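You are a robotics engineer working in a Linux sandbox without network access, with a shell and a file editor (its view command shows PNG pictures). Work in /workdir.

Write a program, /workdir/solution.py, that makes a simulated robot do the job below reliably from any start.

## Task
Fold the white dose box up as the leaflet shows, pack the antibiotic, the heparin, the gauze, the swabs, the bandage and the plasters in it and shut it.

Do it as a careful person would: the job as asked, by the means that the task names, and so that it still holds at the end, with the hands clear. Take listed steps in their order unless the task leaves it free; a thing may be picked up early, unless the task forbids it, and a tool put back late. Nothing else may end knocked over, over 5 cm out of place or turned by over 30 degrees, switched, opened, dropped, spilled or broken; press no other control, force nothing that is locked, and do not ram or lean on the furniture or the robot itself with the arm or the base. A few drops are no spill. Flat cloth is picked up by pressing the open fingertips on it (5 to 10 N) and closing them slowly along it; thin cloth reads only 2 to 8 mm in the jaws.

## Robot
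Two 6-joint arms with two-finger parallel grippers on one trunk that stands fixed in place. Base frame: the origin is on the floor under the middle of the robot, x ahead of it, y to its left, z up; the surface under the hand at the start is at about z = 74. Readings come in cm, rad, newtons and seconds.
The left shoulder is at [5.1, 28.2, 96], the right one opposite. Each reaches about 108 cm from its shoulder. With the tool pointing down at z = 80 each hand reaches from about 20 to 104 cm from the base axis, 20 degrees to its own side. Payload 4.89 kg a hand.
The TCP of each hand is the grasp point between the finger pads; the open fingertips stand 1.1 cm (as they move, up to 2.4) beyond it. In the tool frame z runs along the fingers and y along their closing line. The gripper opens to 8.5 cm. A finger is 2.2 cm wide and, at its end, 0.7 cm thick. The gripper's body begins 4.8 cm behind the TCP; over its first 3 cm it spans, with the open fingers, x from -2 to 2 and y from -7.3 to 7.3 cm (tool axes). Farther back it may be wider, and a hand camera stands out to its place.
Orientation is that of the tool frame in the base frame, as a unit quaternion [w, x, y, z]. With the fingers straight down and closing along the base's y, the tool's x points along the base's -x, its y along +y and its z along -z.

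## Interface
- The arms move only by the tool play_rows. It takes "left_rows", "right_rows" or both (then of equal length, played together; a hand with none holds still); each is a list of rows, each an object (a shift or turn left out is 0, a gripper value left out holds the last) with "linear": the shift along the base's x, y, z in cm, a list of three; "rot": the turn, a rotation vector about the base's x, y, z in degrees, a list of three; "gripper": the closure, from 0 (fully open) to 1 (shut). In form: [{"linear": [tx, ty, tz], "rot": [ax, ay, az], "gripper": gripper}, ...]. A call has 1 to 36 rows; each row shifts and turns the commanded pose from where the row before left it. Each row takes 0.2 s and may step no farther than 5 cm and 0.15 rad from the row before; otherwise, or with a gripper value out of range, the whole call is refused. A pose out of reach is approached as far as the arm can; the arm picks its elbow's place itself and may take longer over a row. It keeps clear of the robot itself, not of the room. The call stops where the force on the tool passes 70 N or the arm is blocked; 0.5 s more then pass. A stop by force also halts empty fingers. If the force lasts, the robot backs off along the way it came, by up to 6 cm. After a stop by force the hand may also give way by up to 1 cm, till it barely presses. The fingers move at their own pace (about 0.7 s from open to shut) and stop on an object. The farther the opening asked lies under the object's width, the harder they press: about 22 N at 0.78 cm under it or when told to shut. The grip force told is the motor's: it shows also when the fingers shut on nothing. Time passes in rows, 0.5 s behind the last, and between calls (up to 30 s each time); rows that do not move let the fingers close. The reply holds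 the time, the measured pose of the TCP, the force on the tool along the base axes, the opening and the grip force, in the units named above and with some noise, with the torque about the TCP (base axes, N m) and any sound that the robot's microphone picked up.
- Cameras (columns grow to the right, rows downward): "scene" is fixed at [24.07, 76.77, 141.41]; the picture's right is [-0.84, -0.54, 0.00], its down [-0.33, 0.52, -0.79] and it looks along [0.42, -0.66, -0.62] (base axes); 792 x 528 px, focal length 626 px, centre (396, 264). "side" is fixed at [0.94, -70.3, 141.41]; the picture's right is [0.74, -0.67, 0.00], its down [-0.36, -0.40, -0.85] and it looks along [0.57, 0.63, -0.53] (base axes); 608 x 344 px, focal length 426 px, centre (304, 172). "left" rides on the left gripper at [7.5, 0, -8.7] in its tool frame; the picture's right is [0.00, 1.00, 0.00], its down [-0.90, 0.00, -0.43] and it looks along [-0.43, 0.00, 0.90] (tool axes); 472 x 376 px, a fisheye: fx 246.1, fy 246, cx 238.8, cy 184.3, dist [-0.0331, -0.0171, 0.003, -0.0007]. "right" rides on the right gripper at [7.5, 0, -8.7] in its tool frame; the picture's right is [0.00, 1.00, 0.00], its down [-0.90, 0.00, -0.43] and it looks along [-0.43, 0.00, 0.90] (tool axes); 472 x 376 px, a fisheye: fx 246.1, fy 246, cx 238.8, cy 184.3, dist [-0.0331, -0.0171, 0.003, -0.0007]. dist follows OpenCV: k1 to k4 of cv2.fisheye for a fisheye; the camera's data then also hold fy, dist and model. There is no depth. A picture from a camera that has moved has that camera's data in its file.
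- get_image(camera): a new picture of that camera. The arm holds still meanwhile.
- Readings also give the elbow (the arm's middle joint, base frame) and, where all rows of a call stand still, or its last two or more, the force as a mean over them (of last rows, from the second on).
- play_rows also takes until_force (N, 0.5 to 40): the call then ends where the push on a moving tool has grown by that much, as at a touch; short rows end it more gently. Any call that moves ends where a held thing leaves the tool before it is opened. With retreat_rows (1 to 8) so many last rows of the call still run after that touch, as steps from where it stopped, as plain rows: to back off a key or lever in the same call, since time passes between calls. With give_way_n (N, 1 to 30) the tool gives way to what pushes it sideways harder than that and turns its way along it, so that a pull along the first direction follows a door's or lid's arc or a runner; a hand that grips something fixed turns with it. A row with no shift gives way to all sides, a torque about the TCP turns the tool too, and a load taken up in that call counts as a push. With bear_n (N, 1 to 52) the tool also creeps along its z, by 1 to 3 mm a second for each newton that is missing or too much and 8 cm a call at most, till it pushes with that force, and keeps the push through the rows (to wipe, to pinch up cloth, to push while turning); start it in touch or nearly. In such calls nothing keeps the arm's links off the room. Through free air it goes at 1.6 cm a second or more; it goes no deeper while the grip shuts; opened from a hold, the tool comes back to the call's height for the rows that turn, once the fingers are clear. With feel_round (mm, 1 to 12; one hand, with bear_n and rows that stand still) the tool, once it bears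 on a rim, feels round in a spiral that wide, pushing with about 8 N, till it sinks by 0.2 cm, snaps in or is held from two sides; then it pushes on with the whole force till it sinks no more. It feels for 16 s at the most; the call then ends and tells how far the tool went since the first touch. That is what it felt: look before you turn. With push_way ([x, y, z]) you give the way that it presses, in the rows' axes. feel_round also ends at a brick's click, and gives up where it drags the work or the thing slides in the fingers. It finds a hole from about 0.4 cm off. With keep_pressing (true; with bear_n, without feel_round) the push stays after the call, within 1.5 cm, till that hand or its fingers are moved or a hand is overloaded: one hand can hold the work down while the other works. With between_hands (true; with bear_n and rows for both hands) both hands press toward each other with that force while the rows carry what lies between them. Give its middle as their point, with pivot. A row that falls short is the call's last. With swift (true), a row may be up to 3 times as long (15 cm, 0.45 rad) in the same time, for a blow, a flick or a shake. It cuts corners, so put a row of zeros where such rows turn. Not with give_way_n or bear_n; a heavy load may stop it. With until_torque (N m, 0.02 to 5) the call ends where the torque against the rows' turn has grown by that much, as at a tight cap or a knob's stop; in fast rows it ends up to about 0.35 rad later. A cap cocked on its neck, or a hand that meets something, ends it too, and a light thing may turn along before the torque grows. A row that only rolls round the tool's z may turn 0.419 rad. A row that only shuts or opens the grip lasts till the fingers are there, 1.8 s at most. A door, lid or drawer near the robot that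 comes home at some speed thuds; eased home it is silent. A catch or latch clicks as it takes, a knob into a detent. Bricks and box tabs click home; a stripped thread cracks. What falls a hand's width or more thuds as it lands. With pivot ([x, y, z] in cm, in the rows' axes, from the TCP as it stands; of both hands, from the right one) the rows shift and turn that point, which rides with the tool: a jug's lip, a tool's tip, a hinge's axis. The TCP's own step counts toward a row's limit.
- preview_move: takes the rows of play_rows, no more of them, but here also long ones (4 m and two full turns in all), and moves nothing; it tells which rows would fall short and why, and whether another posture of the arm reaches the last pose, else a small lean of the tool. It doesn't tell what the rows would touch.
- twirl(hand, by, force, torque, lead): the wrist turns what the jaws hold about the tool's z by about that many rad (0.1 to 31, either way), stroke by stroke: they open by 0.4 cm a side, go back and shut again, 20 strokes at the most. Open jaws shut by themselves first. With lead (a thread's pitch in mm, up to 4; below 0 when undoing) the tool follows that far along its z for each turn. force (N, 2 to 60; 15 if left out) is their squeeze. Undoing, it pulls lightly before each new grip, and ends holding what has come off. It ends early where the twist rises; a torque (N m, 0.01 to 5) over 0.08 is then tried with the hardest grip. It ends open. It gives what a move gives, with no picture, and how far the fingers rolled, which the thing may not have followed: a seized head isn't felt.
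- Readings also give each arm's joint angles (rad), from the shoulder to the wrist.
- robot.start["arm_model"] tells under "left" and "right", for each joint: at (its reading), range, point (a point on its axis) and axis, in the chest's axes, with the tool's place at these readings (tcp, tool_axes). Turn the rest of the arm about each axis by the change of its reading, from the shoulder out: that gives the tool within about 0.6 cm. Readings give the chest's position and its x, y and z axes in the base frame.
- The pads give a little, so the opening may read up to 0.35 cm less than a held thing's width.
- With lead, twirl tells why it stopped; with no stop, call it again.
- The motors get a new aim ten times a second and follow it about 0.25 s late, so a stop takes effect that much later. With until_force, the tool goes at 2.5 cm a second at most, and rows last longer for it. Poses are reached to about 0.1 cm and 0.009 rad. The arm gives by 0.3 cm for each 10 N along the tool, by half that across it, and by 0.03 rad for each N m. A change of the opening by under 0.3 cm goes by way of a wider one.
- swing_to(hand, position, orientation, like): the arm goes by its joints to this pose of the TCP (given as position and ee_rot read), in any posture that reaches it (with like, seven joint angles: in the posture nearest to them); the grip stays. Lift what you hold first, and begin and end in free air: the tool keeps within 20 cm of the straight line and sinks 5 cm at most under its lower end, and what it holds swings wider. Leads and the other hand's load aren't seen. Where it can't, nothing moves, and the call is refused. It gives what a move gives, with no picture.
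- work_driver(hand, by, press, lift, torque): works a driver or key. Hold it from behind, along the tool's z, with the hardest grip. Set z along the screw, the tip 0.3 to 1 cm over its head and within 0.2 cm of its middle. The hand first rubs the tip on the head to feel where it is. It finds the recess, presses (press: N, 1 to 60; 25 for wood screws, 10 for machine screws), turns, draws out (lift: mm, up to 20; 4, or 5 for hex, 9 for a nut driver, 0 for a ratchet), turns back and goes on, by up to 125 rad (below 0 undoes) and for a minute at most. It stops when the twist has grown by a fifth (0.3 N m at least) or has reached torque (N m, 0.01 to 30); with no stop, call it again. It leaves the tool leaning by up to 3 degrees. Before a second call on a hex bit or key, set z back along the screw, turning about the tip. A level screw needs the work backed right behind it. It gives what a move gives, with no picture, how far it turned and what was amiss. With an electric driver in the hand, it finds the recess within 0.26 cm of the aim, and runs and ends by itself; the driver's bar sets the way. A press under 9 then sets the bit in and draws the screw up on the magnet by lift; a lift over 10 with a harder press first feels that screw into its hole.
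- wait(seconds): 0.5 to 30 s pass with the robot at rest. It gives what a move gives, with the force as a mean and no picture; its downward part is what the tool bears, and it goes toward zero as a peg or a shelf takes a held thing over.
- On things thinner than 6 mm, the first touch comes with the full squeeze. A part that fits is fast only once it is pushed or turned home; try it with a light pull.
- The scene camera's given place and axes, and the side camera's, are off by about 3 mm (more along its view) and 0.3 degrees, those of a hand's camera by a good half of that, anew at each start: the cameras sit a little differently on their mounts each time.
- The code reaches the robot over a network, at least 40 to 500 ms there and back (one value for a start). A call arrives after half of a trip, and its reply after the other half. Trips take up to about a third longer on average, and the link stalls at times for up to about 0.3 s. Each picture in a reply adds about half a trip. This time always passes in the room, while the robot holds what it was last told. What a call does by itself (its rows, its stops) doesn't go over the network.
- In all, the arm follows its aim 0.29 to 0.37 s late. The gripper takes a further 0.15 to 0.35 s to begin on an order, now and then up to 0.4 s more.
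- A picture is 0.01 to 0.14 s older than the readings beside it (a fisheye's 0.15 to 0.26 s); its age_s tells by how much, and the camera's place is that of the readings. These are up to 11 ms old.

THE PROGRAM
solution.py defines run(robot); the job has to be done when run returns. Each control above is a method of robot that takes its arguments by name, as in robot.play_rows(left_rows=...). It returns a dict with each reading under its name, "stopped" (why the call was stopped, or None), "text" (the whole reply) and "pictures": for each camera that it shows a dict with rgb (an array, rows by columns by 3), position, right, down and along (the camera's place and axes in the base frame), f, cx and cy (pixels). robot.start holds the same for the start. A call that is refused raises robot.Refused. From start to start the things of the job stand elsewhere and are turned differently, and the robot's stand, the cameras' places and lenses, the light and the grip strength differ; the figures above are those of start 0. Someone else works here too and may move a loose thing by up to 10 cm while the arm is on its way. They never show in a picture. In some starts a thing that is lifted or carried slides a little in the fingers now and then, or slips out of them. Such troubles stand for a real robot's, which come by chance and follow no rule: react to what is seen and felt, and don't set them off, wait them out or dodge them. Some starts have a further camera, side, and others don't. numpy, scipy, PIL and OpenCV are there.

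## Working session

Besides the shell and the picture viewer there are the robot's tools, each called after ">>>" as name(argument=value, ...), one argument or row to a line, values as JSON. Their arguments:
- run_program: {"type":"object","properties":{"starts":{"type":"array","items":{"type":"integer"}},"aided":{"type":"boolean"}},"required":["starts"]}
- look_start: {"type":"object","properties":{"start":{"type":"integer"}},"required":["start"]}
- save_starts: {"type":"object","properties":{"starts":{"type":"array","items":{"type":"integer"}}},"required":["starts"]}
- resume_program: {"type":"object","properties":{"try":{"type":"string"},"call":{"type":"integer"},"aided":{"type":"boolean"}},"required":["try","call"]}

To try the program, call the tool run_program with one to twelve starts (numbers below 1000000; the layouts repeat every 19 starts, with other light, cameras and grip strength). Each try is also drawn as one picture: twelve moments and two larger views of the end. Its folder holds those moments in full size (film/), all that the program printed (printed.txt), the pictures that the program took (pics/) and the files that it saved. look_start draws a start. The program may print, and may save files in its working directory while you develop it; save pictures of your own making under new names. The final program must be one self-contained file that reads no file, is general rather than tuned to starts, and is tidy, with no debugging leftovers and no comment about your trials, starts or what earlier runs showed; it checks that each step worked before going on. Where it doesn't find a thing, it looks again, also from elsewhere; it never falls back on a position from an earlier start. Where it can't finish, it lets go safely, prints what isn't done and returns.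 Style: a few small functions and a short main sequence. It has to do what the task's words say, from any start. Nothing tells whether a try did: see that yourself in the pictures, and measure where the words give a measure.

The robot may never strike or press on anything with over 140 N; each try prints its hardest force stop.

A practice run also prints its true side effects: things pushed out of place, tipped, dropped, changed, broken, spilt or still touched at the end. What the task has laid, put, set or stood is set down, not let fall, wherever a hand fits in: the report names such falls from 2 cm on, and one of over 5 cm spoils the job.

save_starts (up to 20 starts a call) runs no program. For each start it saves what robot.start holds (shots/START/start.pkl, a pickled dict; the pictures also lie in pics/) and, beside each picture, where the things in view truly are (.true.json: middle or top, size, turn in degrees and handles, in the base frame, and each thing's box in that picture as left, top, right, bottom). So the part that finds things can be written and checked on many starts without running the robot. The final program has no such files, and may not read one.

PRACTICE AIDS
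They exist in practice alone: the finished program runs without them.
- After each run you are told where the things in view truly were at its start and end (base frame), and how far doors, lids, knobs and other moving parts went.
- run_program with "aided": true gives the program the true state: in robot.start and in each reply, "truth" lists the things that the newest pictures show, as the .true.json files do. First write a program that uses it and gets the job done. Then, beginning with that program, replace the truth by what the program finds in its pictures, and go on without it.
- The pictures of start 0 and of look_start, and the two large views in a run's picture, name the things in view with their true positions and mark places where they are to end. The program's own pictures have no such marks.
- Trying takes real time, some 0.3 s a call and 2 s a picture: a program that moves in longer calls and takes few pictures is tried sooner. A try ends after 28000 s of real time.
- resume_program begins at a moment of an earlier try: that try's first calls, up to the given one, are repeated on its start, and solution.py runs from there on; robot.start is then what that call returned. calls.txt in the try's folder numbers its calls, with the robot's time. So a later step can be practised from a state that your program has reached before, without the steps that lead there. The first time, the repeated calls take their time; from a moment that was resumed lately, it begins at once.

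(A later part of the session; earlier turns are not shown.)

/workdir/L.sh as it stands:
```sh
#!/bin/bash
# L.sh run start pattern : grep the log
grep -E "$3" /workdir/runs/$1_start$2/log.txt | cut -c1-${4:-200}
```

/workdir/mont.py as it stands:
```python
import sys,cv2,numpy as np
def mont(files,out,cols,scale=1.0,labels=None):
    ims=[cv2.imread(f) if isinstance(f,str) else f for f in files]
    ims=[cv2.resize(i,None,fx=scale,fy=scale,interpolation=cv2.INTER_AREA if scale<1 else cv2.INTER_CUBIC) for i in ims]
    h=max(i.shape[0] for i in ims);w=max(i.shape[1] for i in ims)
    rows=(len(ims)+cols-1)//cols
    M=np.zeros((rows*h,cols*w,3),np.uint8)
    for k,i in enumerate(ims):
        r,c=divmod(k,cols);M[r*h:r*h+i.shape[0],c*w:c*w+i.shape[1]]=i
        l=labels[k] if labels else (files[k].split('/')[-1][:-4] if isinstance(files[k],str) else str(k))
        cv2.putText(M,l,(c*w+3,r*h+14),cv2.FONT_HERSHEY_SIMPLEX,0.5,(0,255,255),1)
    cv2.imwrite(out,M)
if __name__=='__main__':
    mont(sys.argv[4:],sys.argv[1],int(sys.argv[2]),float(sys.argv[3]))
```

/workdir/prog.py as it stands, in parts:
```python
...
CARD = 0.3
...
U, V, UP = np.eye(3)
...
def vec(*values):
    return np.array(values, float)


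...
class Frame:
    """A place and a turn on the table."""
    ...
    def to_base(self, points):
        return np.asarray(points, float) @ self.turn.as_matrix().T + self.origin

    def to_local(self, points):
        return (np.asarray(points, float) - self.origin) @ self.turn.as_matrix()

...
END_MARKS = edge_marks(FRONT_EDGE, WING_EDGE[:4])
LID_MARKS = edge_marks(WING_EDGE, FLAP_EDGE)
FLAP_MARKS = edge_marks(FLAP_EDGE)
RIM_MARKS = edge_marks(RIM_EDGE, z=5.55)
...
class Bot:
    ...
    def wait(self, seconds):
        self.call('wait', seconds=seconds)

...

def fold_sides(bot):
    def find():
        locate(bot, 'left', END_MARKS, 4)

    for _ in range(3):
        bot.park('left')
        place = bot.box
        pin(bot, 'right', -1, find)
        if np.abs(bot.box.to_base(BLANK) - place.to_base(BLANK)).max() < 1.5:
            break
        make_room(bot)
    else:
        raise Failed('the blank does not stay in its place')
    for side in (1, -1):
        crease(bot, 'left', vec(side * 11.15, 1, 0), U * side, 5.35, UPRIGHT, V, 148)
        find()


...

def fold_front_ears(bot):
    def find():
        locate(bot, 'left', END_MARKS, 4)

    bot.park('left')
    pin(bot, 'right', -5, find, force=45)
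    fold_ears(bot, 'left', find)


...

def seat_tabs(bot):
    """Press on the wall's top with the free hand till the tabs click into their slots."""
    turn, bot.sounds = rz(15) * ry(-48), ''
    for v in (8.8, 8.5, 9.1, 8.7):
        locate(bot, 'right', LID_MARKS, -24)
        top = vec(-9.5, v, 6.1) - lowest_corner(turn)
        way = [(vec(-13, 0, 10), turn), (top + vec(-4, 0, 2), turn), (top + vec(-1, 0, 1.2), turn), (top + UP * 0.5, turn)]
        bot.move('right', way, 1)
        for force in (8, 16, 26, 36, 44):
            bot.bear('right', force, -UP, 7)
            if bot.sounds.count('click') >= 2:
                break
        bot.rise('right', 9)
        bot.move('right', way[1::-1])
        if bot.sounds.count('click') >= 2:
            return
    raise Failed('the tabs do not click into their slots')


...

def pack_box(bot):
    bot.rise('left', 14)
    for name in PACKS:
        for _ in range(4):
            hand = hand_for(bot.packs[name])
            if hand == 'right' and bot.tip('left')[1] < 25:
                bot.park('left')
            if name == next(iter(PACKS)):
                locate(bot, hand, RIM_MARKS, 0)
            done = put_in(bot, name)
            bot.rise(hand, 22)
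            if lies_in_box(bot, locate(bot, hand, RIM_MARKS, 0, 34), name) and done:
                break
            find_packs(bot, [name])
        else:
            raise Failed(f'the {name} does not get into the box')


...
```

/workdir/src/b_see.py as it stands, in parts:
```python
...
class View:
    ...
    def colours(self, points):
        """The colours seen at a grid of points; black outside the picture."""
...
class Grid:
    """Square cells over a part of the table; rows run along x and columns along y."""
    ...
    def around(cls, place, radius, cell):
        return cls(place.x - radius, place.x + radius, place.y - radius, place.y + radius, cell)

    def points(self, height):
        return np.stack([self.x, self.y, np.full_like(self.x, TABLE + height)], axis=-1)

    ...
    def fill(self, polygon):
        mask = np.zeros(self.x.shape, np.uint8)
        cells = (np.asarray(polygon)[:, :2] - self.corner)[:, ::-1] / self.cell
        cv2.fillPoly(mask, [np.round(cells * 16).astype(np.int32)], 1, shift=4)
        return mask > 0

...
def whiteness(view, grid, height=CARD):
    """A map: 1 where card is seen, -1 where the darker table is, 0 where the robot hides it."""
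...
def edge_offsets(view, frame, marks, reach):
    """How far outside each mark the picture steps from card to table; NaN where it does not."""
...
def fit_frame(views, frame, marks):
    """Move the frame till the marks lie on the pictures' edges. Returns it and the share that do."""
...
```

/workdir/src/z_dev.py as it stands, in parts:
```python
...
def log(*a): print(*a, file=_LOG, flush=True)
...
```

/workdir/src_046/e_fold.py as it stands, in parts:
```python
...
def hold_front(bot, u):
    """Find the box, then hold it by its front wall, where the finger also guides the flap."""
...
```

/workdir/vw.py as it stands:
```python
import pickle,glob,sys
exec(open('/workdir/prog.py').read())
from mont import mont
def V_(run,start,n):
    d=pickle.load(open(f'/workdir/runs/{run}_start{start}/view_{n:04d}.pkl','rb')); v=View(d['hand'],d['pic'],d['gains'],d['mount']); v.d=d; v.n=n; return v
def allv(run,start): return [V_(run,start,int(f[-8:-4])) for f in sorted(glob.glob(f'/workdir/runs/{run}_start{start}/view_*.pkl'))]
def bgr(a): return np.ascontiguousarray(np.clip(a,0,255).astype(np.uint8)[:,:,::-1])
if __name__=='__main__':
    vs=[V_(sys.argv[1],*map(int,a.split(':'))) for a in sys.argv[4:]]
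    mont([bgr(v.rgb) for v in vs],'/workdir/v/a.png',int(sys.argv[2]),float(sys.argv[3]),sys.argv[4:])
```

```bash
cd /workdir && cat > t11.py <<'E'
from vw import *
import re
for s in (8,10,9,11,12,13):
    L=open(f'runs/051_start{s}/log.txt').read()
    ns=[(int(m[1]),m[2],m[3]) for m in re.finditer(r'shows #(\d+) (\w+):\d+ (\w+)',L)]
    out=[]
    for n,tag,res in ns:
        v=V_('051',s,n); F=Frame(*v.d['box'])
        e=F.to_local(v.eye)
        c=[]
        if tag=='crease':
            if e[1]>0: c=[(vec(sd*11.15,1,0)+(U*sd+UP)*.6*5.35,V*3) for sd in(1,-1)]
            elif e[1]>-40: c=[(vec(sd*10.75,-26,0)+(U*sd+UP)*.6*4.55,V*3) for sd in(1,-1)]
            else: c=[(V*-33.25+(-V+UP)*.6*4.75,U*3)]
        elif tag=='fold_ears': c=[(vec(sd*11.3,np.sign(e[1])*12.3,3.3),V) for sd in(-1,1)]
        else: c=[(vec(0,-34.5,.3),U*5)]
        grid=Grid.around(F,30,.5); col,w=v.colours(grid.points(CARD)),whiteness(v,grid)
        card,table=(np.median(col[w==k],axis=0) for k in(1,-1))
        r=lambda c:c[0]/c[2]
        t=[]
        for m,a in c:
            seen=np.median(v.colours(F.to_base([[m+a*x for x in np.linspace(-1,1,21)]]))[0],axis=0)
            t.append('L%.2f c%.2f t%.2f'%(seen[1]/card[1],r(seen)/r(card),r(seen)/r(table)))
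        out.append(f'{n} {tag[:6]} '+' / '.join(t)+' tb%.2f'%(table[1]/card[1]))
    print(s,*out,sep='\n   ')
E
python3 t11.py; sed -n '/def raise_back_wall/,/^def /p' src_046/e_fold.py;  grep -c "hold_front.*hold_down" runs/04[56]_start*/log.txt runs/051_start*/log.txt | tr '\n' ' '
```

```text
8
   92 crease L0.55 c0.88 t0.91 / L1.00 c0.99 t1.02 tb0.65
   104 crease L0.55 c0.88 t0.91 / L0.94 c0.99 t1.02 tb0.67
   114 crease L0.54 c0.88 t0.90 / L0.32 c0.93 t0.95 tb0.64
   130 fold_e L0.65 c0.89 t0.97 / L0.81 c1.01 t1.11 tb0.66
   137 fold_e L0.64 c0.89 t0.98 / L0.50 c0.88 t0.96 tb0.65
   189 fold_e L0.56 c0.89 t0.97 / L0.74 c1.02 t1.12 tb0.60
   196 fold_e L0.55 c0.89 t0.98 / L0.48 c0.87 t0.96 tb0.59
   218 raise_ L0.48 c0.88 t0.98 tb0.57
   235 crease L0.61 c0.88 t0.97 / L1.10 c0.98 t1.08 tb0.62
   246 crease L0.64 c0.85 t0.97 / L0.71 c0.86 t0.98 tb0.64
   263 crease L0.43 c0.87 t0.98 tb0.64
10
   62 crease L0.59 c0.91 t1.00 / L0.99 c1.00 t1.11 tb0.63
   74 crease L0.58 c0.90 t0.99 / L0.56 c0.92 t1.01 tb0.64
   90 fold_e L0.65 c0.90 t1.01 / L0.88 c1.01 t1.13 tb0.68
   97 fold_e L0.64 c0.91 t1.01 / L0.54 c0.89 t0.99 tb0.68
   150 fold_e L0.60 c1.00 t0.99 / L0.77 c1.14 t1.12 tb0.61
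   157 fold_e L0.60 c0.99 t0.99 / L0.51 c0.99 t0.99 tb0.61
   179 raise_ L0.53 c0.97 t1.00 tb0.63
   196 crease L0.67 c0.94 t0.99 / L1.05 c0.87 t0.91 tb0.66
   208 crease L0.99 c0.99 t0.91 / L0.64 c1.06 t0.98 tb0.62
   225 crease L0.66 c0.98 t0.90 tb0.67
9
   92 crease L0.55 c0.91 t0.99 / L0.98 c1.00 t1.08 tb0.62
   104 crease L0.55 c0.91 t0.98 / L0.58 c0.95 t1.02 tb0.63
   120 fold_e L0.69 c0.90 t0.98 / L0.86 c1.02 t1.13 tb0.67
   127 fold_e L0.68 c0.90 t0.99 / L0.52 c0.90 t0.99 tb0.66
   178 fold_e L0.60 c0.90 t0.99 / L0.72 c1.04 t1.14 tb0.62
   185 fold_e L0.59 c0.90 t0.99 / L0.52 c0.90 t1.00 tb0.62
   207 raise_ L0.49 c0.89 t0.99 tb0.61
   224 crease L0.79 c0.97 t0.97 / L1.41 c1.06 t1.06 tb0.79
   235 crease L0.91 c0.93 t0.89 / L1.03 c0.93 t0.89 tb0.72
   242 crease L0.91 c0.93 t0.89 / L1.04 c0.94 t0.90 tb0.73
   249 crease L0.91 c0.93 t0.89 / L1.03 c0.94 t0.91 tb0.71
   256 crease L0.91 c0.93 t0.90 / L1.03 c0.94 t0.91 tb0.73
   263 crease L0.80 c0.97 t0.96 / L0.91 c0.98 t0.97 tb0.79
   280 crease L0.52 c0.99 t0.98 tb0.76
11
   66 crease L0.56 c0.88 t0.93 / L0.99 c0.99 t1.04 tb0.65
   78 crease L0.55 c0.88 t0.93 / L0.60 c0.88 t0.94 tb0.64
   94 fold_e L0.67 c0.88 t0.97 / L0.83 c1.01 t1.11 tb0.68
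   101 fold_e L0.67 c0.89 t0.98 / L0.48 c0.87 t0.96 tb0.67
   153 fold_e L0.58 c0.89 t0.95 / L0.76 c1.02 t1.09 tb0.62
   160 fold_e L0.57 c0.89 t0.97 / L0.50 c0.89 t0.96 tb0.61
   182 raise_ L0.53 c0.88 t0.96 tb0.61
   199 crease L0.61 c0.87 t0.96 / L1.14 c0.98 t1.08 tb0.63
   210 crease L0.63 c0.84 t0.97 / L0.72 c0.85 t0.97 tb0.64
   227 crease L0.44 c0.84 t0.96 tb0.65
12
   62 crease L0.56 c0.88 t0.98 / L0.99 c1.00 t1.11 tb0.62
   74 crease L0.56 c0.87 t0.97 / L0.55 c0.87 t0.97 tb0.62
   90 fold_e L0.64 c0.87 t0.98 / L0.83 c1.01 t1.13 tb0.66
   97 fold_e L0.63 c0.88 t0.99 / L0.51 c0.88 t0.98 tb0.66
   149 fold_e L0.57 c0.89 t0.98 / L0.76 c1.01 t1.12 tb0.59
   156 fold_e L0.56 c0.88 t0.98 / L0.49 c0.89 t0.98 tb0.58
   178 raise_ L0.47 c0.88 t0.96 tb0.58
   195 crease L0.62 c0.88 t0.97 / L1.13 c0.99 t1.09 tb0.62
   206 crease L0.64 c0.85 t0.97 / L0.72 c0.85 t0.97 tb0.64
   223 crease L0.40 c0.86 t0.98 tb0.61
13
   116 crease L0.53 c0.88 t0.93 / L1.01 c0.99 t1.04 tb0.64
   128 crease L0.53 c0.88 t0.93 / L0.18 c0.96 t1.01 tb0.64
   144 fold_e L0.66 c0.88 t0.98 / L0.88 c1.01 t1.12 tb0.67
   151 fold_e L0.65 c0.88 t0.97 / L0.51 c0.88 t0.97 tb0.66
   203 fold_e L0.49 c0.88 t0.95 / L0.74 c1.03 t1.10 tb0.60
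   210 fold_e L0.50 c0.88 t0.97 / L0.47 c0.89 t0.98 tb0.59
   232 raise_ L0.52 c0.88 t0.97 tb0.53
   249 crease L0.72 c0.95 t0.97 / L1.34 c1.07 t1.10 tb0.70
   261 crease L0.73 c0.96 t0.97 / L0.82 c0.97 t0.97 tb0.71
   278 crease L0.53 c0.97 t0.97 tb0.70
def raise_back_wall(bot):
    """Swing the lid up by its near wing till the back wall stands; let go, they stay half way up."""
    def holding(angle):
        along, wing = towards_lid(angle), towards_lid(angle + 90)
        z, x = -cs(56)[0] * wing - cs(56)[1] * along, cs(56)[1] * wing - cs(56)[0] * along
        return vec(-10.75, -9.65, CARD / 2) + 15 * along + 2 * wing, Rot.from_matrix(np.c_[x, np.cross(z, x), z]) * DOWN.inv()

    bot.rise('right', 12)
    bot.rise('left', 14)
    hold_front(bot, 7)
    point, turn = holding(0)
    bot.move('right', [(vec(-12, -34, 12), rx(15)), (point + vec(0, -3, 7), turn), (point, turn)], closure(3), step=3)
    bot.move('right', [(point, turn)] * 3, 1)
    if not 0.1 < bot.opening('right') < 0.7:
        raise Failed('the wing is not in the fingers')
    bot.move('right', [holding(angle) for angle in np.linspace(0, 93, 22)], step=2)
    bot.wait(2)
    bot.move('right', [holding(angle) for angle in np.linspace(86, 45, 8)], step=2)
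    point, turn = holding(45)
    bot.move('right', [(point, turn)] * 4 + [(point + vec(-3, 3, 5), turn), (point + vec(-4, 0, 12), turn)], closure(4), step=2)
    bot.park('right')


runs/045_start1/log.txt:4 runs/045_start2/log.txt:4 runs/045_start3/log.txt:4 runs/045_start4/log.txt:0 runs/045_start5/log.txt:4 runs/045_start6/log.txt:4 runs/046_start10/log.txt:0 runs/046_start2/log.txt:2 runs/046_start3/log.txt:2 runs/046_start4/log.txt:2 runs/046_start7/log.txt:2 runs/046_start8/log.txt:2 runs/051_start10/log.txt:1 runs/051_start11/log.txt:1 runs/051_start12/log.txt:1 runs/051_start13/log.txt:1 runs/051_start8/log.txt:3 runs/051_start9/log.txt:1 
```

```bash
cd /workdir && cat > solution.py <<'E'
def run(robot):
    robot.wait(seconds=1)
E
```

```text
(no output)
```

>>> resume_program(
  try="051_start9",
  call=298,
  aided=true,
)

```text
start 9: the program ran to its end; ended at 713 s after 1 calls; force stops 0; side effects: none; picture: runs/052_start9/film.png
truly, at the start (base frame, cm): white dose box middle [74.4, 13.1, 74.2], turned -163.0 degrees; antibiotic middle [69.6, 55.2, 75.1], turned -99.0 degrees; white dose box inside top [74.5, 12.9, 74.3], turned -163.0 degrees; heparin middle [75.4, 42.0, 75.0], turned -105.0 degrees; gauze middle [101.8, 35.0, 75.0], turned 80.0 degrees; swabs middle [65.2, -25.3, 75.1], turned -43.0 degrees; bandage middle [61.0, -39.9, 75.2], turned 117.0 degrees; plasters middle [80.2, -35.6, 74.9], turned 40.0 degrees; white dose box right lid wing middle [69.5, -14.1, 74.1], turned to 0.0 degrees (shut 90.0, open 0.0); white dose box right front ear middle [57.6, 20.7, 74.2], turned to 0.0 degrees (shut 90.0, open 0.0); white dose box inner wall middle [69.0, 30.5, 74.1], turned to 0.0 degrees (shut 90.0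, open 0.0); white dose box right back ear middle [64.9, -2.7, 74.2], turned to 0.0 degrees (shut 90.0, open 0.0); white dose box wall top middle [69.9, 27.7, 74.1], turned to 0.0 degrees (shut 90.0, open 0.0); white dose box front wall middle [70.8, 24.9, 74.2], turned to 0.0 degrees (shut 90.0, open 0.0); white dose box right side middle [61.2, 9.0, 74.2], turned to 0.0 degrees (shut 90.0, open 0.0); white dose box lid middle [81.6, -10.0, 74.1], turned to 0.0 degrees (shut 90.0, open 0.0)
truly, at the end (base frame, cm): white dose box middle [69.5, 8.6, 74.1], turned -177.0 degrees; antibiotic middle [70.2, 12.6, 75.4], turned 93.0 degrees; white dose box inside top [69.5, 8.4, 74.3], turned -177.0 degrees; heparin middle [75.4, 42.0, 75.0], turned -105.0 degrees; gauze middle [101.8, 35.0, 75.0], turned 80.0 degrees; swabs middle [69.9, -39.5, 75.1], turned -44.0 degrees; bandage middle [61.0, -39.9, 75.2], turned 117.0 degrees; plasters middle [80.2, -35.6, 74.9], turned 40.0 degrees; white dose box wall top middle [69.0, 17.9, 79.5], turned to 80.2 degrees (shut 90.0, open 0.0); white dose box lid flap middle [71.1, -22.6, 85.0], turned to 78.4 degrees (shut 90.0, open 0.0); white dose box left side middle [80.7, 9.1, 76.8], turned to 88.7 degrees (shut 90.0, open 0.0); white dose box inner wall middle [69.1, 17.5, 77.0], turned to 98.9 degrees (shut 90.0, open 0.0); white dose box front wall middle [69.0, 18.2, 76.8], turned to 89.5 degrees (shut 90.0, open 0.0); white dose box left front ear middle [77.3, 18.3, 76.9], turned to 89.6 degrees (shut 90.0, open 0.0); white dose box left back ear middle [78.3, -0.4, 76.9], turned to 89.0 degrees (shut 90.0, open 0.0); white dose box right side middle [58.4, 8.0, 76.8], turned to 89.8 degrees (shut 90.0, open 0.0)
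truly, parts that move: white dose box right lid wing turns from 90 (shut) to 0 (open) degrees: 0 at the start, 0 to 169.1 on the way, 97.9 at the end; white dose box right front ear turns from 90 (shut) to 0 (open) degrees: 0 at the start, -9.6 to 161.4 on the way, 89.6 at the end; white dose box inner wall turns from 90 (shut) to 0 (open) degrees: 0 at the start, 0 to 123.5 on the way, 98.9 at the end; white dose box right back ear turns from 90 (shut) to 0 (open) degrees: 0 at the start, -9.6 to 161.9 on the way, 89.2 at the end; white dose box wall top turns from 90 (shut) to 0 (open) degrees: 0 at the start, 0 to 82.8 on the way, 80.2 at the end; white dose box front wall turns from 90 (shut) to 0 (open) degrees: 0 at the start, -0.1 to 90.6 on the way, 89.5 at the end; white dose box right side turns from 90 (shut) to 0 (open) degrees: 0 at the start, 0 to 139.3 on the way, 89.8 at the end; white dose box lid turns from 90 (shut) to 0 (open) degrees: 0 at the start, -1.4 to 12.5 on the way, -1.1 at the end
```

```bash
cd /workdir && python3 - <<'E'
s=open('t11.py').read()
s=s.replace("card,table=(np.median(col[w==k],axis=0) for k in(1,-1))","card=np.median(col[(w>0)&grid.fill(F.to_base([(-10,-33,0),(10,-33,0),(10,9,0),(-10,9,0)]))],axis=0);table=card")
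s=s.replace("'L%.2f c%.2f t%.2f'%(seen[1]/card[1],r(seen)/r(card),r(seen)/r(table))","'%.2f,%.2f'%(seen[1]/card[1],r(seen)/r(card))")
s=s.replace("out.append(f'{n} {tag[:6]} '+' / '.join(t)+' tb%.2f'%(table[1]/card[1]))","out.append(f'{n}{tag[0]} '+'/'.join(t)+' R%.2f'%r(card))").replace("sep='\\n   '","sep=' | '")
open('t11.py','w').write(s)
E
python3 t11.py
cat > t12.py <<'E'
from vw import *
import re,collections
MK={'fold_sides':END_MARKS,'fold_front_ears':END_MARKS,'seat_tabs':LID_MARKS,'pack_box':RIM_MARKS,'hold_front':RIM_MARKS}
st=collections.defaultdict(list)
for run,s in [('051',s) for s in (8,10,9,11,12,13)]:
    L=open(f'runs/{run}_start{s}/log.txt').read()
    for m in re.finditer(r'fit #(\d+) locate:440 \((\S+) (\S+) (\S+)\) q(\S+)',L):
        v=V_(run,s,int(m[1])); F=Frame(*map(float,m.groups()[1:4]))
        best=None
        for nm,mk in dict(END=END_MARKS,LID=LID_MARKS,LID2=LID_MARKS[LID_MARKS[:,0,0]<10.5],FLAP=FLAP_MARKS,RIM=RIM_MARKS).items():
            G,q=fit_frame([v],Frame(*v.d['box']),mk)
            if abs(q-float(m[5]))<0.006 and abs(G.x-F.x)<.07 and abs(G.y-F.y)<.07: best=(nm,mk,G,q)
        if not best: print('?',s,m[1]); continue
        nm,mk,G,q=best
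        off=np.abs(edge_offsets(v,G,mk,0.5))<0.25
        al=np.abs(mk[:,1,1])>0.7
        st[nm].append((q,off[al].mean(),off[~al].mean()))
for k,a in st.items():
    a=np.array(a); print(k,len(a)); 
    for i in range(3): print('   ',np.sort(a[:,i]).round(2)[:8],np.median(a[:,i]).round(2))
E
python3 t12.py
```

```text
8 | 92c 0.57,0.88/1.05,0.99 R1.09 | 104c 0.57,0.88/0.98,1.00 R1.09 | 114c 0.57,0.88/0.34,0.94 R1.10 | 130f 0.68,0.89/0.85,1.01 R1.10 | 137f 0.67,0.89/0.53,0.88 R1.10 | 189f 0.55,0.90/0.73,1.03 R1.08 | 196f 0.54,0.89/0.47,0.87 R1.08 | 218r 0.49,0.88 R1.08 | 235c 0.63,0.88/1.15,0.99 R1.08 | 246c 0.69,0.88/0.76,0.89 R1.08 | 263c 0.44,0.88 R1.08
10 | 62c 0.61,0.90/1.03,0.99 R1.09 | 74c 0.61,0.89/0.59,0.91 R1.10 | 90f 0.67,0.90/0.92,1.00 R1.11 | 97f 0.67,0.90/0.56,0.89 R1.10 | 150f 0.61,0.99/0.77,1.13 R0.99 | 157f 0.61,0.98/0.51,0.98 R1.00 | 179r 0.53,0.96 R1.02 | 196c 0.71,0.90/1.11,0.83 R1.09 | 208c 0.84,0.88/0.55,0.94 R1.11 | 225c 0.52,0.88 R1.11
9 | 92c 0.57,0.91/1.01,1.00 R1.08 | 104c 0.57,0.90/0.61,0.94 R1.09 | 120f 0.73,0.89/0.90,1.01 R1.10 | 127f 0.72,0.89/0.55,0.89 R1.10 | 178f 0.60,0.90/0.73,1.03 R1.09 | 185f 0.59,0.90/0.52,0.90 R1.08 | 207r 0.50,0.88 R1.09 | 224c 0.71,0.87/1.27,0.95 R1.11 | 235c 0.82,0.87/0.92,0.88 R1.11 | 242c 0.81,0.87/0.93,0.88 R1.11 | 249c 0.82,0.87/0.93,0.88 R1.11 | 256c 0.82,0.87/0.92,0.88 R1.11 | 263c 0.78,0.87/0.89,0.88 R1.11 | 280c 0.45,0.88 R1.11
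11 | 66c 0.58,0.88/1.03,0.99 R1.10 | 78c 0.58,0.88/0.63,0.89 R1.10 | 94f 0.70,0.88/0.87,1.01 R1.11 | 101f 0.70,0.89/0.50,0.87 R1.11 | 153f 0.58,0.89/0.76,1.02 R1.09 | 160f 0.57,0.90/0.49,0.89 R1.09 | 182r 0.54,0.88 R1.09 | 199c 0.63,0.88/1.18,0.98 R1.10 | 210c 0.68,0.88/0.78,0.88 R1.10 | 227c 0.47,0.87 R1.10
12 | 62c 0.60,0.89/1.05,1.00 R1.11 | 74c 0.60,0.88/0.59,0.88 R1.11 | 90f 0.66,0.87/0.86,1.01 R1.11 | 97f 0.66,0.88/0.53,0.88 R1.11 | 149f 0.57,0.89/0.76,1.01 R1.10 | 156f 0.56,0.88/0.49,0.89 R1.10 | 178r 0.47,0.88 R1.10 | 195c 0.65,0.88/1.19,0.99 R1.11 | 206c 0.70,0.88/0.78,0.88 R1.11 | 223c 0.41,0.88 R1.11
13 | 116c 0.55,0.89/1.05,0.99 R1.10 | 128c 0.55,0.89/0.19,0.96 R1.10 | 144f 0.68,0.88/0.92,1.01 R1.10 | 151f 0.67,0.88/0.53,0.88 R1.10 | 203f 0.49,0.89/0.73,1.03 R1.07 | 210f 0.49,0.88/0.46,0.89 R1.07 | 232r 0.50,0.88 R1.07 | 249c 0.64,0.88/1.20,0.99 R1.07 | 261c 0.70,0.88/0.78,0.88 R1.08 | 278c 0.47,0.88 R1.07
END 36
    [0.88 0.88 0.88 0.9  0.9  0.9  0.9  0.9 ] 0.92
    [0.79 0.82 0.82 0.82 0.86 0.86 0.86 0.86] 0.89
    [0.9 0.9 0.9 0.9 0.9 0.9 0.9 0.9] 0.95
LID 30
    [0.72 0.72 0.72 0.72 0.72 0.73 0.73 0.73] 0.73
    [0.8  0.8  0.8  0.8  0.8  0.82 1.   1.  ] 1.0
    [0.48 0.48 0.48 0.48 0.5  0.5  0.5  0.5 ] 0.5
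RIM 60
    [0.43 0.46 0.47 0.6  0.62 0.71 0.74 0.76] 0.88
    [0.31 0.42 0.46 0.46 0.58 1.   1.   1.  ] 1.0
    [0.5  0.5  0.52 0.52 0.52 0.57 0.59 0.63] 0.76
LID2 6
    [0.73 0.75 0.77 0.77 0.77 0.78] 0.77
    [0.9  0.9  0.94 0.94 0.94 0.94] 0.94
    [0.55 0.59 0.59 0.59 0.62 0.62] 0.59
FLAP 6
    [0.97 1.   1.   1.   1.   1.  ] 1.0
    [1. 1. 1. 1. 1. 1.] 1.0
    [0.92 1.   1.   1.   1.   1.  ] 1.0
```

```bash
cd /workdir && python3 vw.py 051 3 1.0 10:150 10:196 10:208 10:179 9:224 9:104
```

```text
(no output)
```

View /workdir/v/a.png

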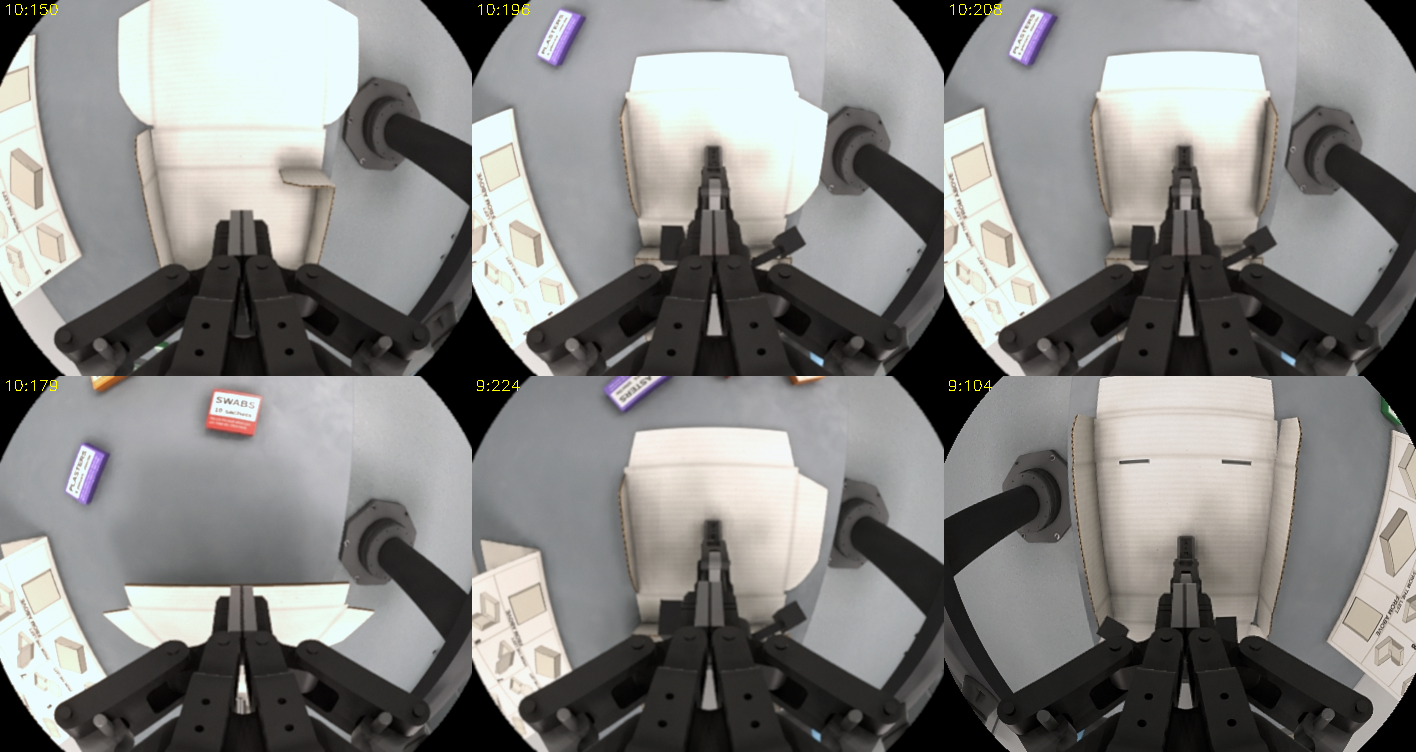

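```bash
cd /workdir && python3 - <<'E'
s=open('t11.py').read()
s=s.replace("card=np.median(col[(w>0)&grid.fill(F.to_base([(-10,-33,0),(10,-33,0),(10,9,0),(-10,9,0)]))],axis=0);table=card",
"cc=col[(w>0)&grid.fill(F.to_base([(-10,-33,0),(10,-33,0),(10,9,0),(-10,9,0)]))];br=np.percentile(cc[:,1],95);card=np.median(cc[cc[:,1]<=np.percentile(cc[:,1],20)],axis=0);card=card*br/card[1];table=card")
open('t11.py','w').write(s)
E
python3 t11.py
```

```text
8 | 92c 0.51,0.88/0.93,0.99 R1.09 | 104c 0.50,0.88/0.86,1.00 R1.09 | 114c 0.50,0.88/0.30,0.93 R1.10 | 130f 0.62,0.89/0.77,1.01 R1.10 | 137f 0.62,0.89/0.48,0.88 R1.10 | 189f 0.51,0.90/0.68,1.03 R1.08 | 196f 0.50,0.89/0.44,0.87 R1.08 | 218r 0.47,0.88 R1.08 | 235c 0.54,0.87/0.97,0.98 R1.09 | 246c 0.56,0.86/0.62,0.87 R1.10 | 263c 0.40,0.87 R1.10
10 | 62c 0.56,0.89/0.96,0.98 R1.10 | 74c 0.56,0.89/0.53,0.91 R1.10 | 90f 0.62,0.90/0.85,1.00 R1.10 | 97f 0.62,0.90/0.52,0.88 R1.10 | 150f 0.59,0.89/0.76,1.01 R1.11 | 157f 0.59,0.89/0.50,0.88 R1.11 | 179r 0.52,0.92 R1.06 | 196c 0.64,0.88/1.00,0.81 R1.11 | 208c 0.61,0.87/0.40,0.93 R1.13 | 225c 0.44,0.86 R1.13
9 | 92c 0.53,0.88/0.94,0.97 R1.11 | 104c 0.53,0.88/0.56,0.92 R1.12 | 120f 0.69,0.88/0.85,1.01 R1.11 | 127f 0.68,0.88/0.52,0.88 R1.11 | 178f 0.55,0.88/0.67,1.02 R1.10 | 185f 0.55,0.88/0.49,0.89 R1.10 | 207r 0.48,0.88 R1.10 | 224c 0.57,0.87/1.02,0.95 R1.11 | 235c 0.60,0.87/0.68,0.87 R1.11 | 242c 0.61,0.86/0.70,0.87 R1.12 | 249c 0.61,0.86/0.69,0.88 R1.11 | 256c 0.61,0.86/0.69,0.87 R1.12 | 263c 0.60,0.87/0.68,0.88 R1.11 | 280c 0.40,0.87 R1.12
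11 | 66c 0.53,0.88/0.94,0.99 R1.10 | 78c 0.52,0.88/0.57,0.89 R1.10 | 94f 0.65,0.88/0.80,1.01 R1.11 | 101f 0.65,0.89/0.46,0.87 R1.11 | 153f 0.52,0.88/0.69,1.02 R1.09 | 160f 0.52,0.89/0.45,0.89 R1.09 | 182r 0.52,0.88 R1.09 | 199c 0.54,0.88/1.01,0.98 R1.10 | 210c 0.56,0.88/0.64,0.88 R1.10 | 227c 0.43,0.87 R1.10
12 | 62c 0.54,0.89/0.94,1.00 R1.11 | 74c 0.53,0.88/0.53,0.88 R1.11 | 90f 0.62,0.87/0.81,1.01 R1.12 | 97f 0.62,0.88/0.50,0.88 R1.11 | 149f 0.52,0.89/0.69,1.01 R1.10 | 156f 0.51,0.89/0.44,0.89 R1.10 | 178r 0.45,0.88 R1.10 | 195c 0.55,0.88/1.00,0.98 R1.11 | 206c 0.56,0.87/0.63,0.87 R1.12 | 223c 0.38,0.88 R1.11
13 | 116c 0.50,0.89/0.94,0.99 R1.10 | 128c 0.50,0.88/0.17,0.96 R1.10 | 144f 0.63,0.89/0.85,1.01 R1.10 | 151f 0.63,0.88/0.50,0.88 R1.10 | 203f 0.44,0.88/0.66,1.03 R1.07 | 210f 0.45,0.89/0.42,0.90 R1.07 | 232r 0.47,0.87 R1.09 | 249c 0.52,0.87/0.97,0.98 R1.09 | 261c 0.54,0.86/0.60,0.87 R1.09 | 278c 0.41,0.87 R1.08
```

```bash
cd /workdir && cp -r src src_051
./L.sh 051 10 "swing_lid|shut_lid|raise_back|hold_front" 175; ./L.sh 051 10 "#1(6[0-9]) " 170; cat m3.py | head -60; cat sub.py
```

```text
#160 332.1 raise_back_wall:971 r(-0.05 -40.10 12.13) F(-0.2 -0.4 0.1) o0.00 | err(0.09 0.15 0.1) iw100 fw90 wt79 lfe90 rfe90 ls90 rs89 
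#165 343.9 raise_back_wall:975 r(-0.12 -38.33 3.92) F(-0.7 -2.3 0.2) o0.00 | err(-0.12 0.05 -0.4) iw100 fw90 wt79 lfe90 rfe90 ls90 rs89 
#166 345.1 raise_back_wall:975 r(0.10 -37.76 3.61) F(-0.5 0.0 -0.7) o0.00 | err(-0.12 0.05 -0.4) iw100 fw90 wt79 lfe90 rfe90 ls90 rs89 
#167 346.2 raise_back_wall:975 r(-0.02 -36.72 3.40) F(0.5 -0.3 0.6) o0.00 | err(-0.12 0.05 -0.4) iw100 fw90 wt79 lfe90 rfe90 ls90 rs89 
#168 347.6 raise_back_wall:975 r(-0.06 -35.82 6.58) F(1.3 -0.7 -0.9) o0.00 | err(-0.12 0.05 -0.4) lf1 iw100 fw90 wt79 lfe90 rfe90 ls90 rs89 
#169 348.9 raise_back_wall:975 r(0.14 -34.78 9.68) F(-0.8 -1.0 -1.6) o0.00 | err(-0.12 0.05 -0.3) lf2 iw100 fw90 wt79 lfe90 rfe90 ls90 rs89 
#170 350.2 raise_back_wall:975 r(-0.12 -32.97 13.40) F(-1.2 -0.7 -1.9) o0.00 | err(-0.12 0.05 -0.4) lf2 iw100 fw90 wt79 lfe90 rfe90 ls90 rs89 
#171 351.8 raise_back_wall:975 r(0.10 -30.01 16.93) F(0.9 -1.6 -0.6) o0.00 | err(-0.12 0.05 -0.4) lf2 iw100 fw90 wt79 lfe90 rfe90 ls90 rs89 
#172 353.7 raise_back_wall:975 r(-0.13 -22.15 15.70) F(0.2 -0.7 0.6) o0.00 | err(-0.12 0.05 -0.4) lf1 iw100 fw90 wt79 lid12 lfe90 rfe90 ls90 
#173 355.3 raise_back_wall:975 r(0.05 -17.22 14.84) F(-0.5 -1.5 -0.1) o0.00 | err(-0.12 0.05 -0.4) lid11 iw100 fw90 wt79 lf1 lfe90 rfe90 ls90 
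#174 356.7 raise_back_wall:975 r(-0.06 -13.21 16.05) F(0.6 -1.3 -0.3) o0.00 | err(-0.12 0.05 -0.5) lid11 iw100 fw90 wt79 lf1 lfe90 rfe90 ls90 
#175 358.0 raise_back_wall:975 r(-0.09 -9.45 16.50) F(-0.3 -0.7 0.0) o0.00 | err(-0.12 0.05 -0.4) lid10 iw100 fw90 wt79 lf1 lfe90 rfe90 ls90 
#176 360.6 raise_back_wall:976.wait l(0.16 2.08 0.85) F(-4.1 1.2 42.8) o0.04 r(-0.09 -9.46 16.53) F(0.7 -0.0 0.2) o0.00 | err(-0.12 0.05 -0.4) lid9 iw100 fw90 wt79 lf1 lfe90 r
#177 365.6 raise_back_wall:977 r(0.14 -43.96 20.07) F(0.7 -0.1 0.3) o0.00 | err(-0.12 0.05 -0.5) iw100 fw90 wt79 lfe90 rfe90 ls90 rs89 lf1 
#178 367.3 raise_back_wall:978.look r(0.02 -35.99 18.85) F(-0.0 -0.8 -0.3) o0.00 | err(-0.12 0.05 -0.5) iw100 fw90 wt79 lf1 lfe90 rfe90 ls90 rs89 
   shows #179 raise_back_wall:978 True level 0.53 warm 0.997 iw100 fw90 wt79 lf1 lfe90 rfe90 ls90 rs89
#329 693.7 hold_front:1043 l(3.79 9.57 6.42) F(0.1 -0.3 -0.4) o0.00 | err(0.10 0.11 0.1) wt79 iw100 fw90 lfe90 rfe90 ls90 rs89 lbe88 
#330 696.1 hold_front:1044.hold_down18 l(3.79 9.59 5.53) F(-5.1 0.8 19.2) o0.00 | err(0.10 0.11 0.1) wt79 iw100 fw90 lfe90 rfe90 ls90 rs89 lbe88 
#331 698.8 swing_lid:1063 r(-0.06 -36.81 4.25) F(-0.3 0.0 0.1) o0.01 | err(0.10 0.11 -0.1) wt79 iw100 fw90 lfe90 lf78 rfe90 ls90 lid-2 
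#332 701.4 swing_lid:1067 r(-0.06 -24.89 11.92) F(1.1 -0.6 0.1) o0.01 | err(0.10 0.11 -0.2) wt79 lf78 iw100 fw90 lfe90 llw99 rlw96 
#333 704.1 swing_lid:1067 r(0.14 -9.83 16.75) F(0.1 -0.4 0.1) o0.01 | err(-0.00 0.11 0.0) lid6 wt79 iw100 fw90 lfe90 lf78 llw99 rlw96 
#334 706.1 swing_lid:1067 r(-0.08 -3.37 15.17) F(-0.3 -1.5 0.7) o0.01 | err(-0.00 0.11 -0.1) lid33 wt79 iw100 fw90 lfe90 lf78 rlw96 llw99 
#335 707.3 swing_lid:1067 r(0.03 -2.21 14.33) F(-1.1 -2.3 0.2) o0.01 | err(-0.00 0.11 -0.1) lid40 wt79 iw100 fw90 lfe90 lf78 llw99 rlw96 
#336 708.4 swing_lid:1067 r(0.01 -0.84 13.44) F(-0.9 -0.9 1.1) o0.01 | err(-0.00 0.11 -0.1) lid48 wt79 iw100 fw90 lfe90 lf78 llw99 rlw96 
#337 709.7 swing_lid:1067 r(-0.03 0.43 12.45) F(-0.0 -0.5 1.2) o0.01 | err(-0.00 0.11 -0.1) lid56 wt79 iw100 fw90 lfe90 lf78 llw99 rlw96 
#338 710.9 swing_lid:1067 r(0.03 1.38 11.35) F(-0.7 -3.8 2.3) o0.01 | err(-0.01 0.01 -0.1) lid62 wt79 lf79 iw100 fw90 lfe90 llw99 rlw96 
#339 712.0 swing_lid:1067 r(0.10 2.14 9.93) F(0.5 -2.5 1.3) o0.01 | err(-0.01 0.01 -0.1) lid70 wt79 lf93 iw100 fw90 lfe90 llw99 rlw96 
#340 713.2 swing_lid:1067 r(0.04 2.56 8.66) F(0.3 -0.6 1.7) o0.01 | err(-0.01 0.01 -0.1) lid76 lf99 wt79 iw100 fw90 lfe90 llw99 rlw96 
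#341 714.3 swing_lid:1067 r(0.06 2.79 7.46) F(-0.5 -1.4 2.5) o0.01 | err(-0.01 0.01 -0.1) lid82 wt79 lf99 iw100 fw90 lfe90 llw99 rlw96 
#344 720.3 shut_lid:1087 r(0.05 2.92 6.08) F(0.3 -0.7 0.7) o0.01 | err(-0.00 0.11 -0.0) lid89 wt79 lf91 iw100 fw90 llw99 rlw96 bw90 
#345 723.1 shut_lid:1089.bear6 r(0.03 2.92 5.40) F(-0.9 -0.5 6.7) o0.01 | err(-0.00 0.11 -0.0) lid92 wt79 lf88 iw100 fw90 llw99 rlw96 bw90 
#346 725.8 shut_lid:1089.bear12 r(0.04 2.91 5.39) F(-2.5 -0.1 10.7) o0.01 | err(-0.00 0.11 -0.0) lid92 wt79 lf88 iw100 fw90 llw99 rlw96 bw90 
#347 751.4 shut_lid:1090.wait l(-4.19 32.01 23.76) F(-0.2 -0.1 0.6) o0.00 r(0.07 2.90 5.39) F(-1.1 0.3 10.6) o0.01 | err(-0.00 0.11 0.1) lid92 wt79 lf88 iw100 fw90 llw99 rlw96
#348 752.7 shut_lid:1091.rise r(0.18 2.94 13.39) F(-0.2 0.6 0.0) o0.01 | err(-0.00 0.11 0.0) lid93 wt79 iw100 lf88 fw90 llw99 rlw96 ls90 
#349 763.3 shut_lid:1092.wait l(-4.17 32.01 23.74) F(-0.4 -0.1 -0.8) o0.00 r(0.18 2.95 13.41) F(-0.2 0.8 -0.4) o0.01 | err(-0.00 0.11 0.0) lid93 wt79 iw100 lf88 fw90 llw99 rlw
#160 332.1 raise_back_wall:971 r(-0.05 -40.10 12.13) F(-0.2 -0.4 0.1) o0.00 | err(0.09 0.15 0.1) iw100 fw90 wt79 lfe90 rfe90 ls90 rs89 
#161 333.9 pry:758 r(-0.70 -39.73 0.46) F(-0.5 0.3 -0.6) o0.00 | err(0.09 0.15 0.1) iw100 fw90 wt79 lfe90 rfe90 ls90 rs89 
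#162 335.6 pry:759.bear5 r(-0.63 -39.77 0.01) F(0.4 0.6 4.2) o0.00 | err(0.09 0.15 -0.0) iw100 fw90 wt79 lfe90 rfe90 ls90 rs89 
#163 338.2 pry:763.bear10 r(-0.62 -39.04 0.03) F(0.2 -7.6 5.8) o0.00 | err(-0.01 0.15 -0.0) iw100 fw90 wt79 lfe90 rfe90 ls90 rs89 
#164 342.5 pry:765 r(-0.67 -38.66 4.13) F(2.3 -13.2 1.1) o0.00 | err(-0.01 0.15 -0.0) iw100 fw90 wt79 lfe90 rfe90 ls90 rs89 
#165 343.9 raise_back_wall:975 r(-0.12 -38.33 3.92) F(-0.7 -2.3 0.2) o0.00 | err(-0.12 0.05 -0.4) iw100 fw90 wt79 lfe90 rfe90 ls90 rs89 
#166 345.1 raise_back_wall:975 r(0.10 -37.76 3.61) F(-0.5 0.0 -0.7) o0.00 | err(-0.12 0.05 -0.4) iw100 fw90 wt79 lfe90 rfe90 ls90 rs89 
#167 346.2 raise_back_wall:975 r(-0.02 -36.72 3.40) F(0.5 -0.3 0.6) o0.00 | err(-0.12 0.05 -0.4) iw100 fw90 wt79 lfe90 rfe90 ls90 rs89 
#168 347.6 raise_back_wall:975 r(-0.06 -35.82 6.58) F(1.3 -0.7 -0.9) o0.00 | err(-0.12 0.05 -0.4) lf1 iw100 fw90 wt79 lfe90 rfe90 ls90 rs89 
#169 348.9 raise_back_wall:975 r(0.14 -34.78 9.68) F(-0.8 -1.0 -1.6) o0.00 | err(-0.12 0.05 -0.3) lf2 iw100 fw90 wt79 lfe90 rfe90 ls90 rs89 
import mock
from mock import *
for box in ((71,7,-2),(62,-1,2),(66,13,3),(55,5,0)):
    dry(box,[fold_back_ears,raise_back_wall])
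def sub(f,*pairs):
    f='/workdir/src/'+f
    s=open(f).read()
    for a,b in pairs:
        assert s.count(a)==1,(a,s.count(a)); s=s.replace(a,b)
    open(f,'w').write(s)
```

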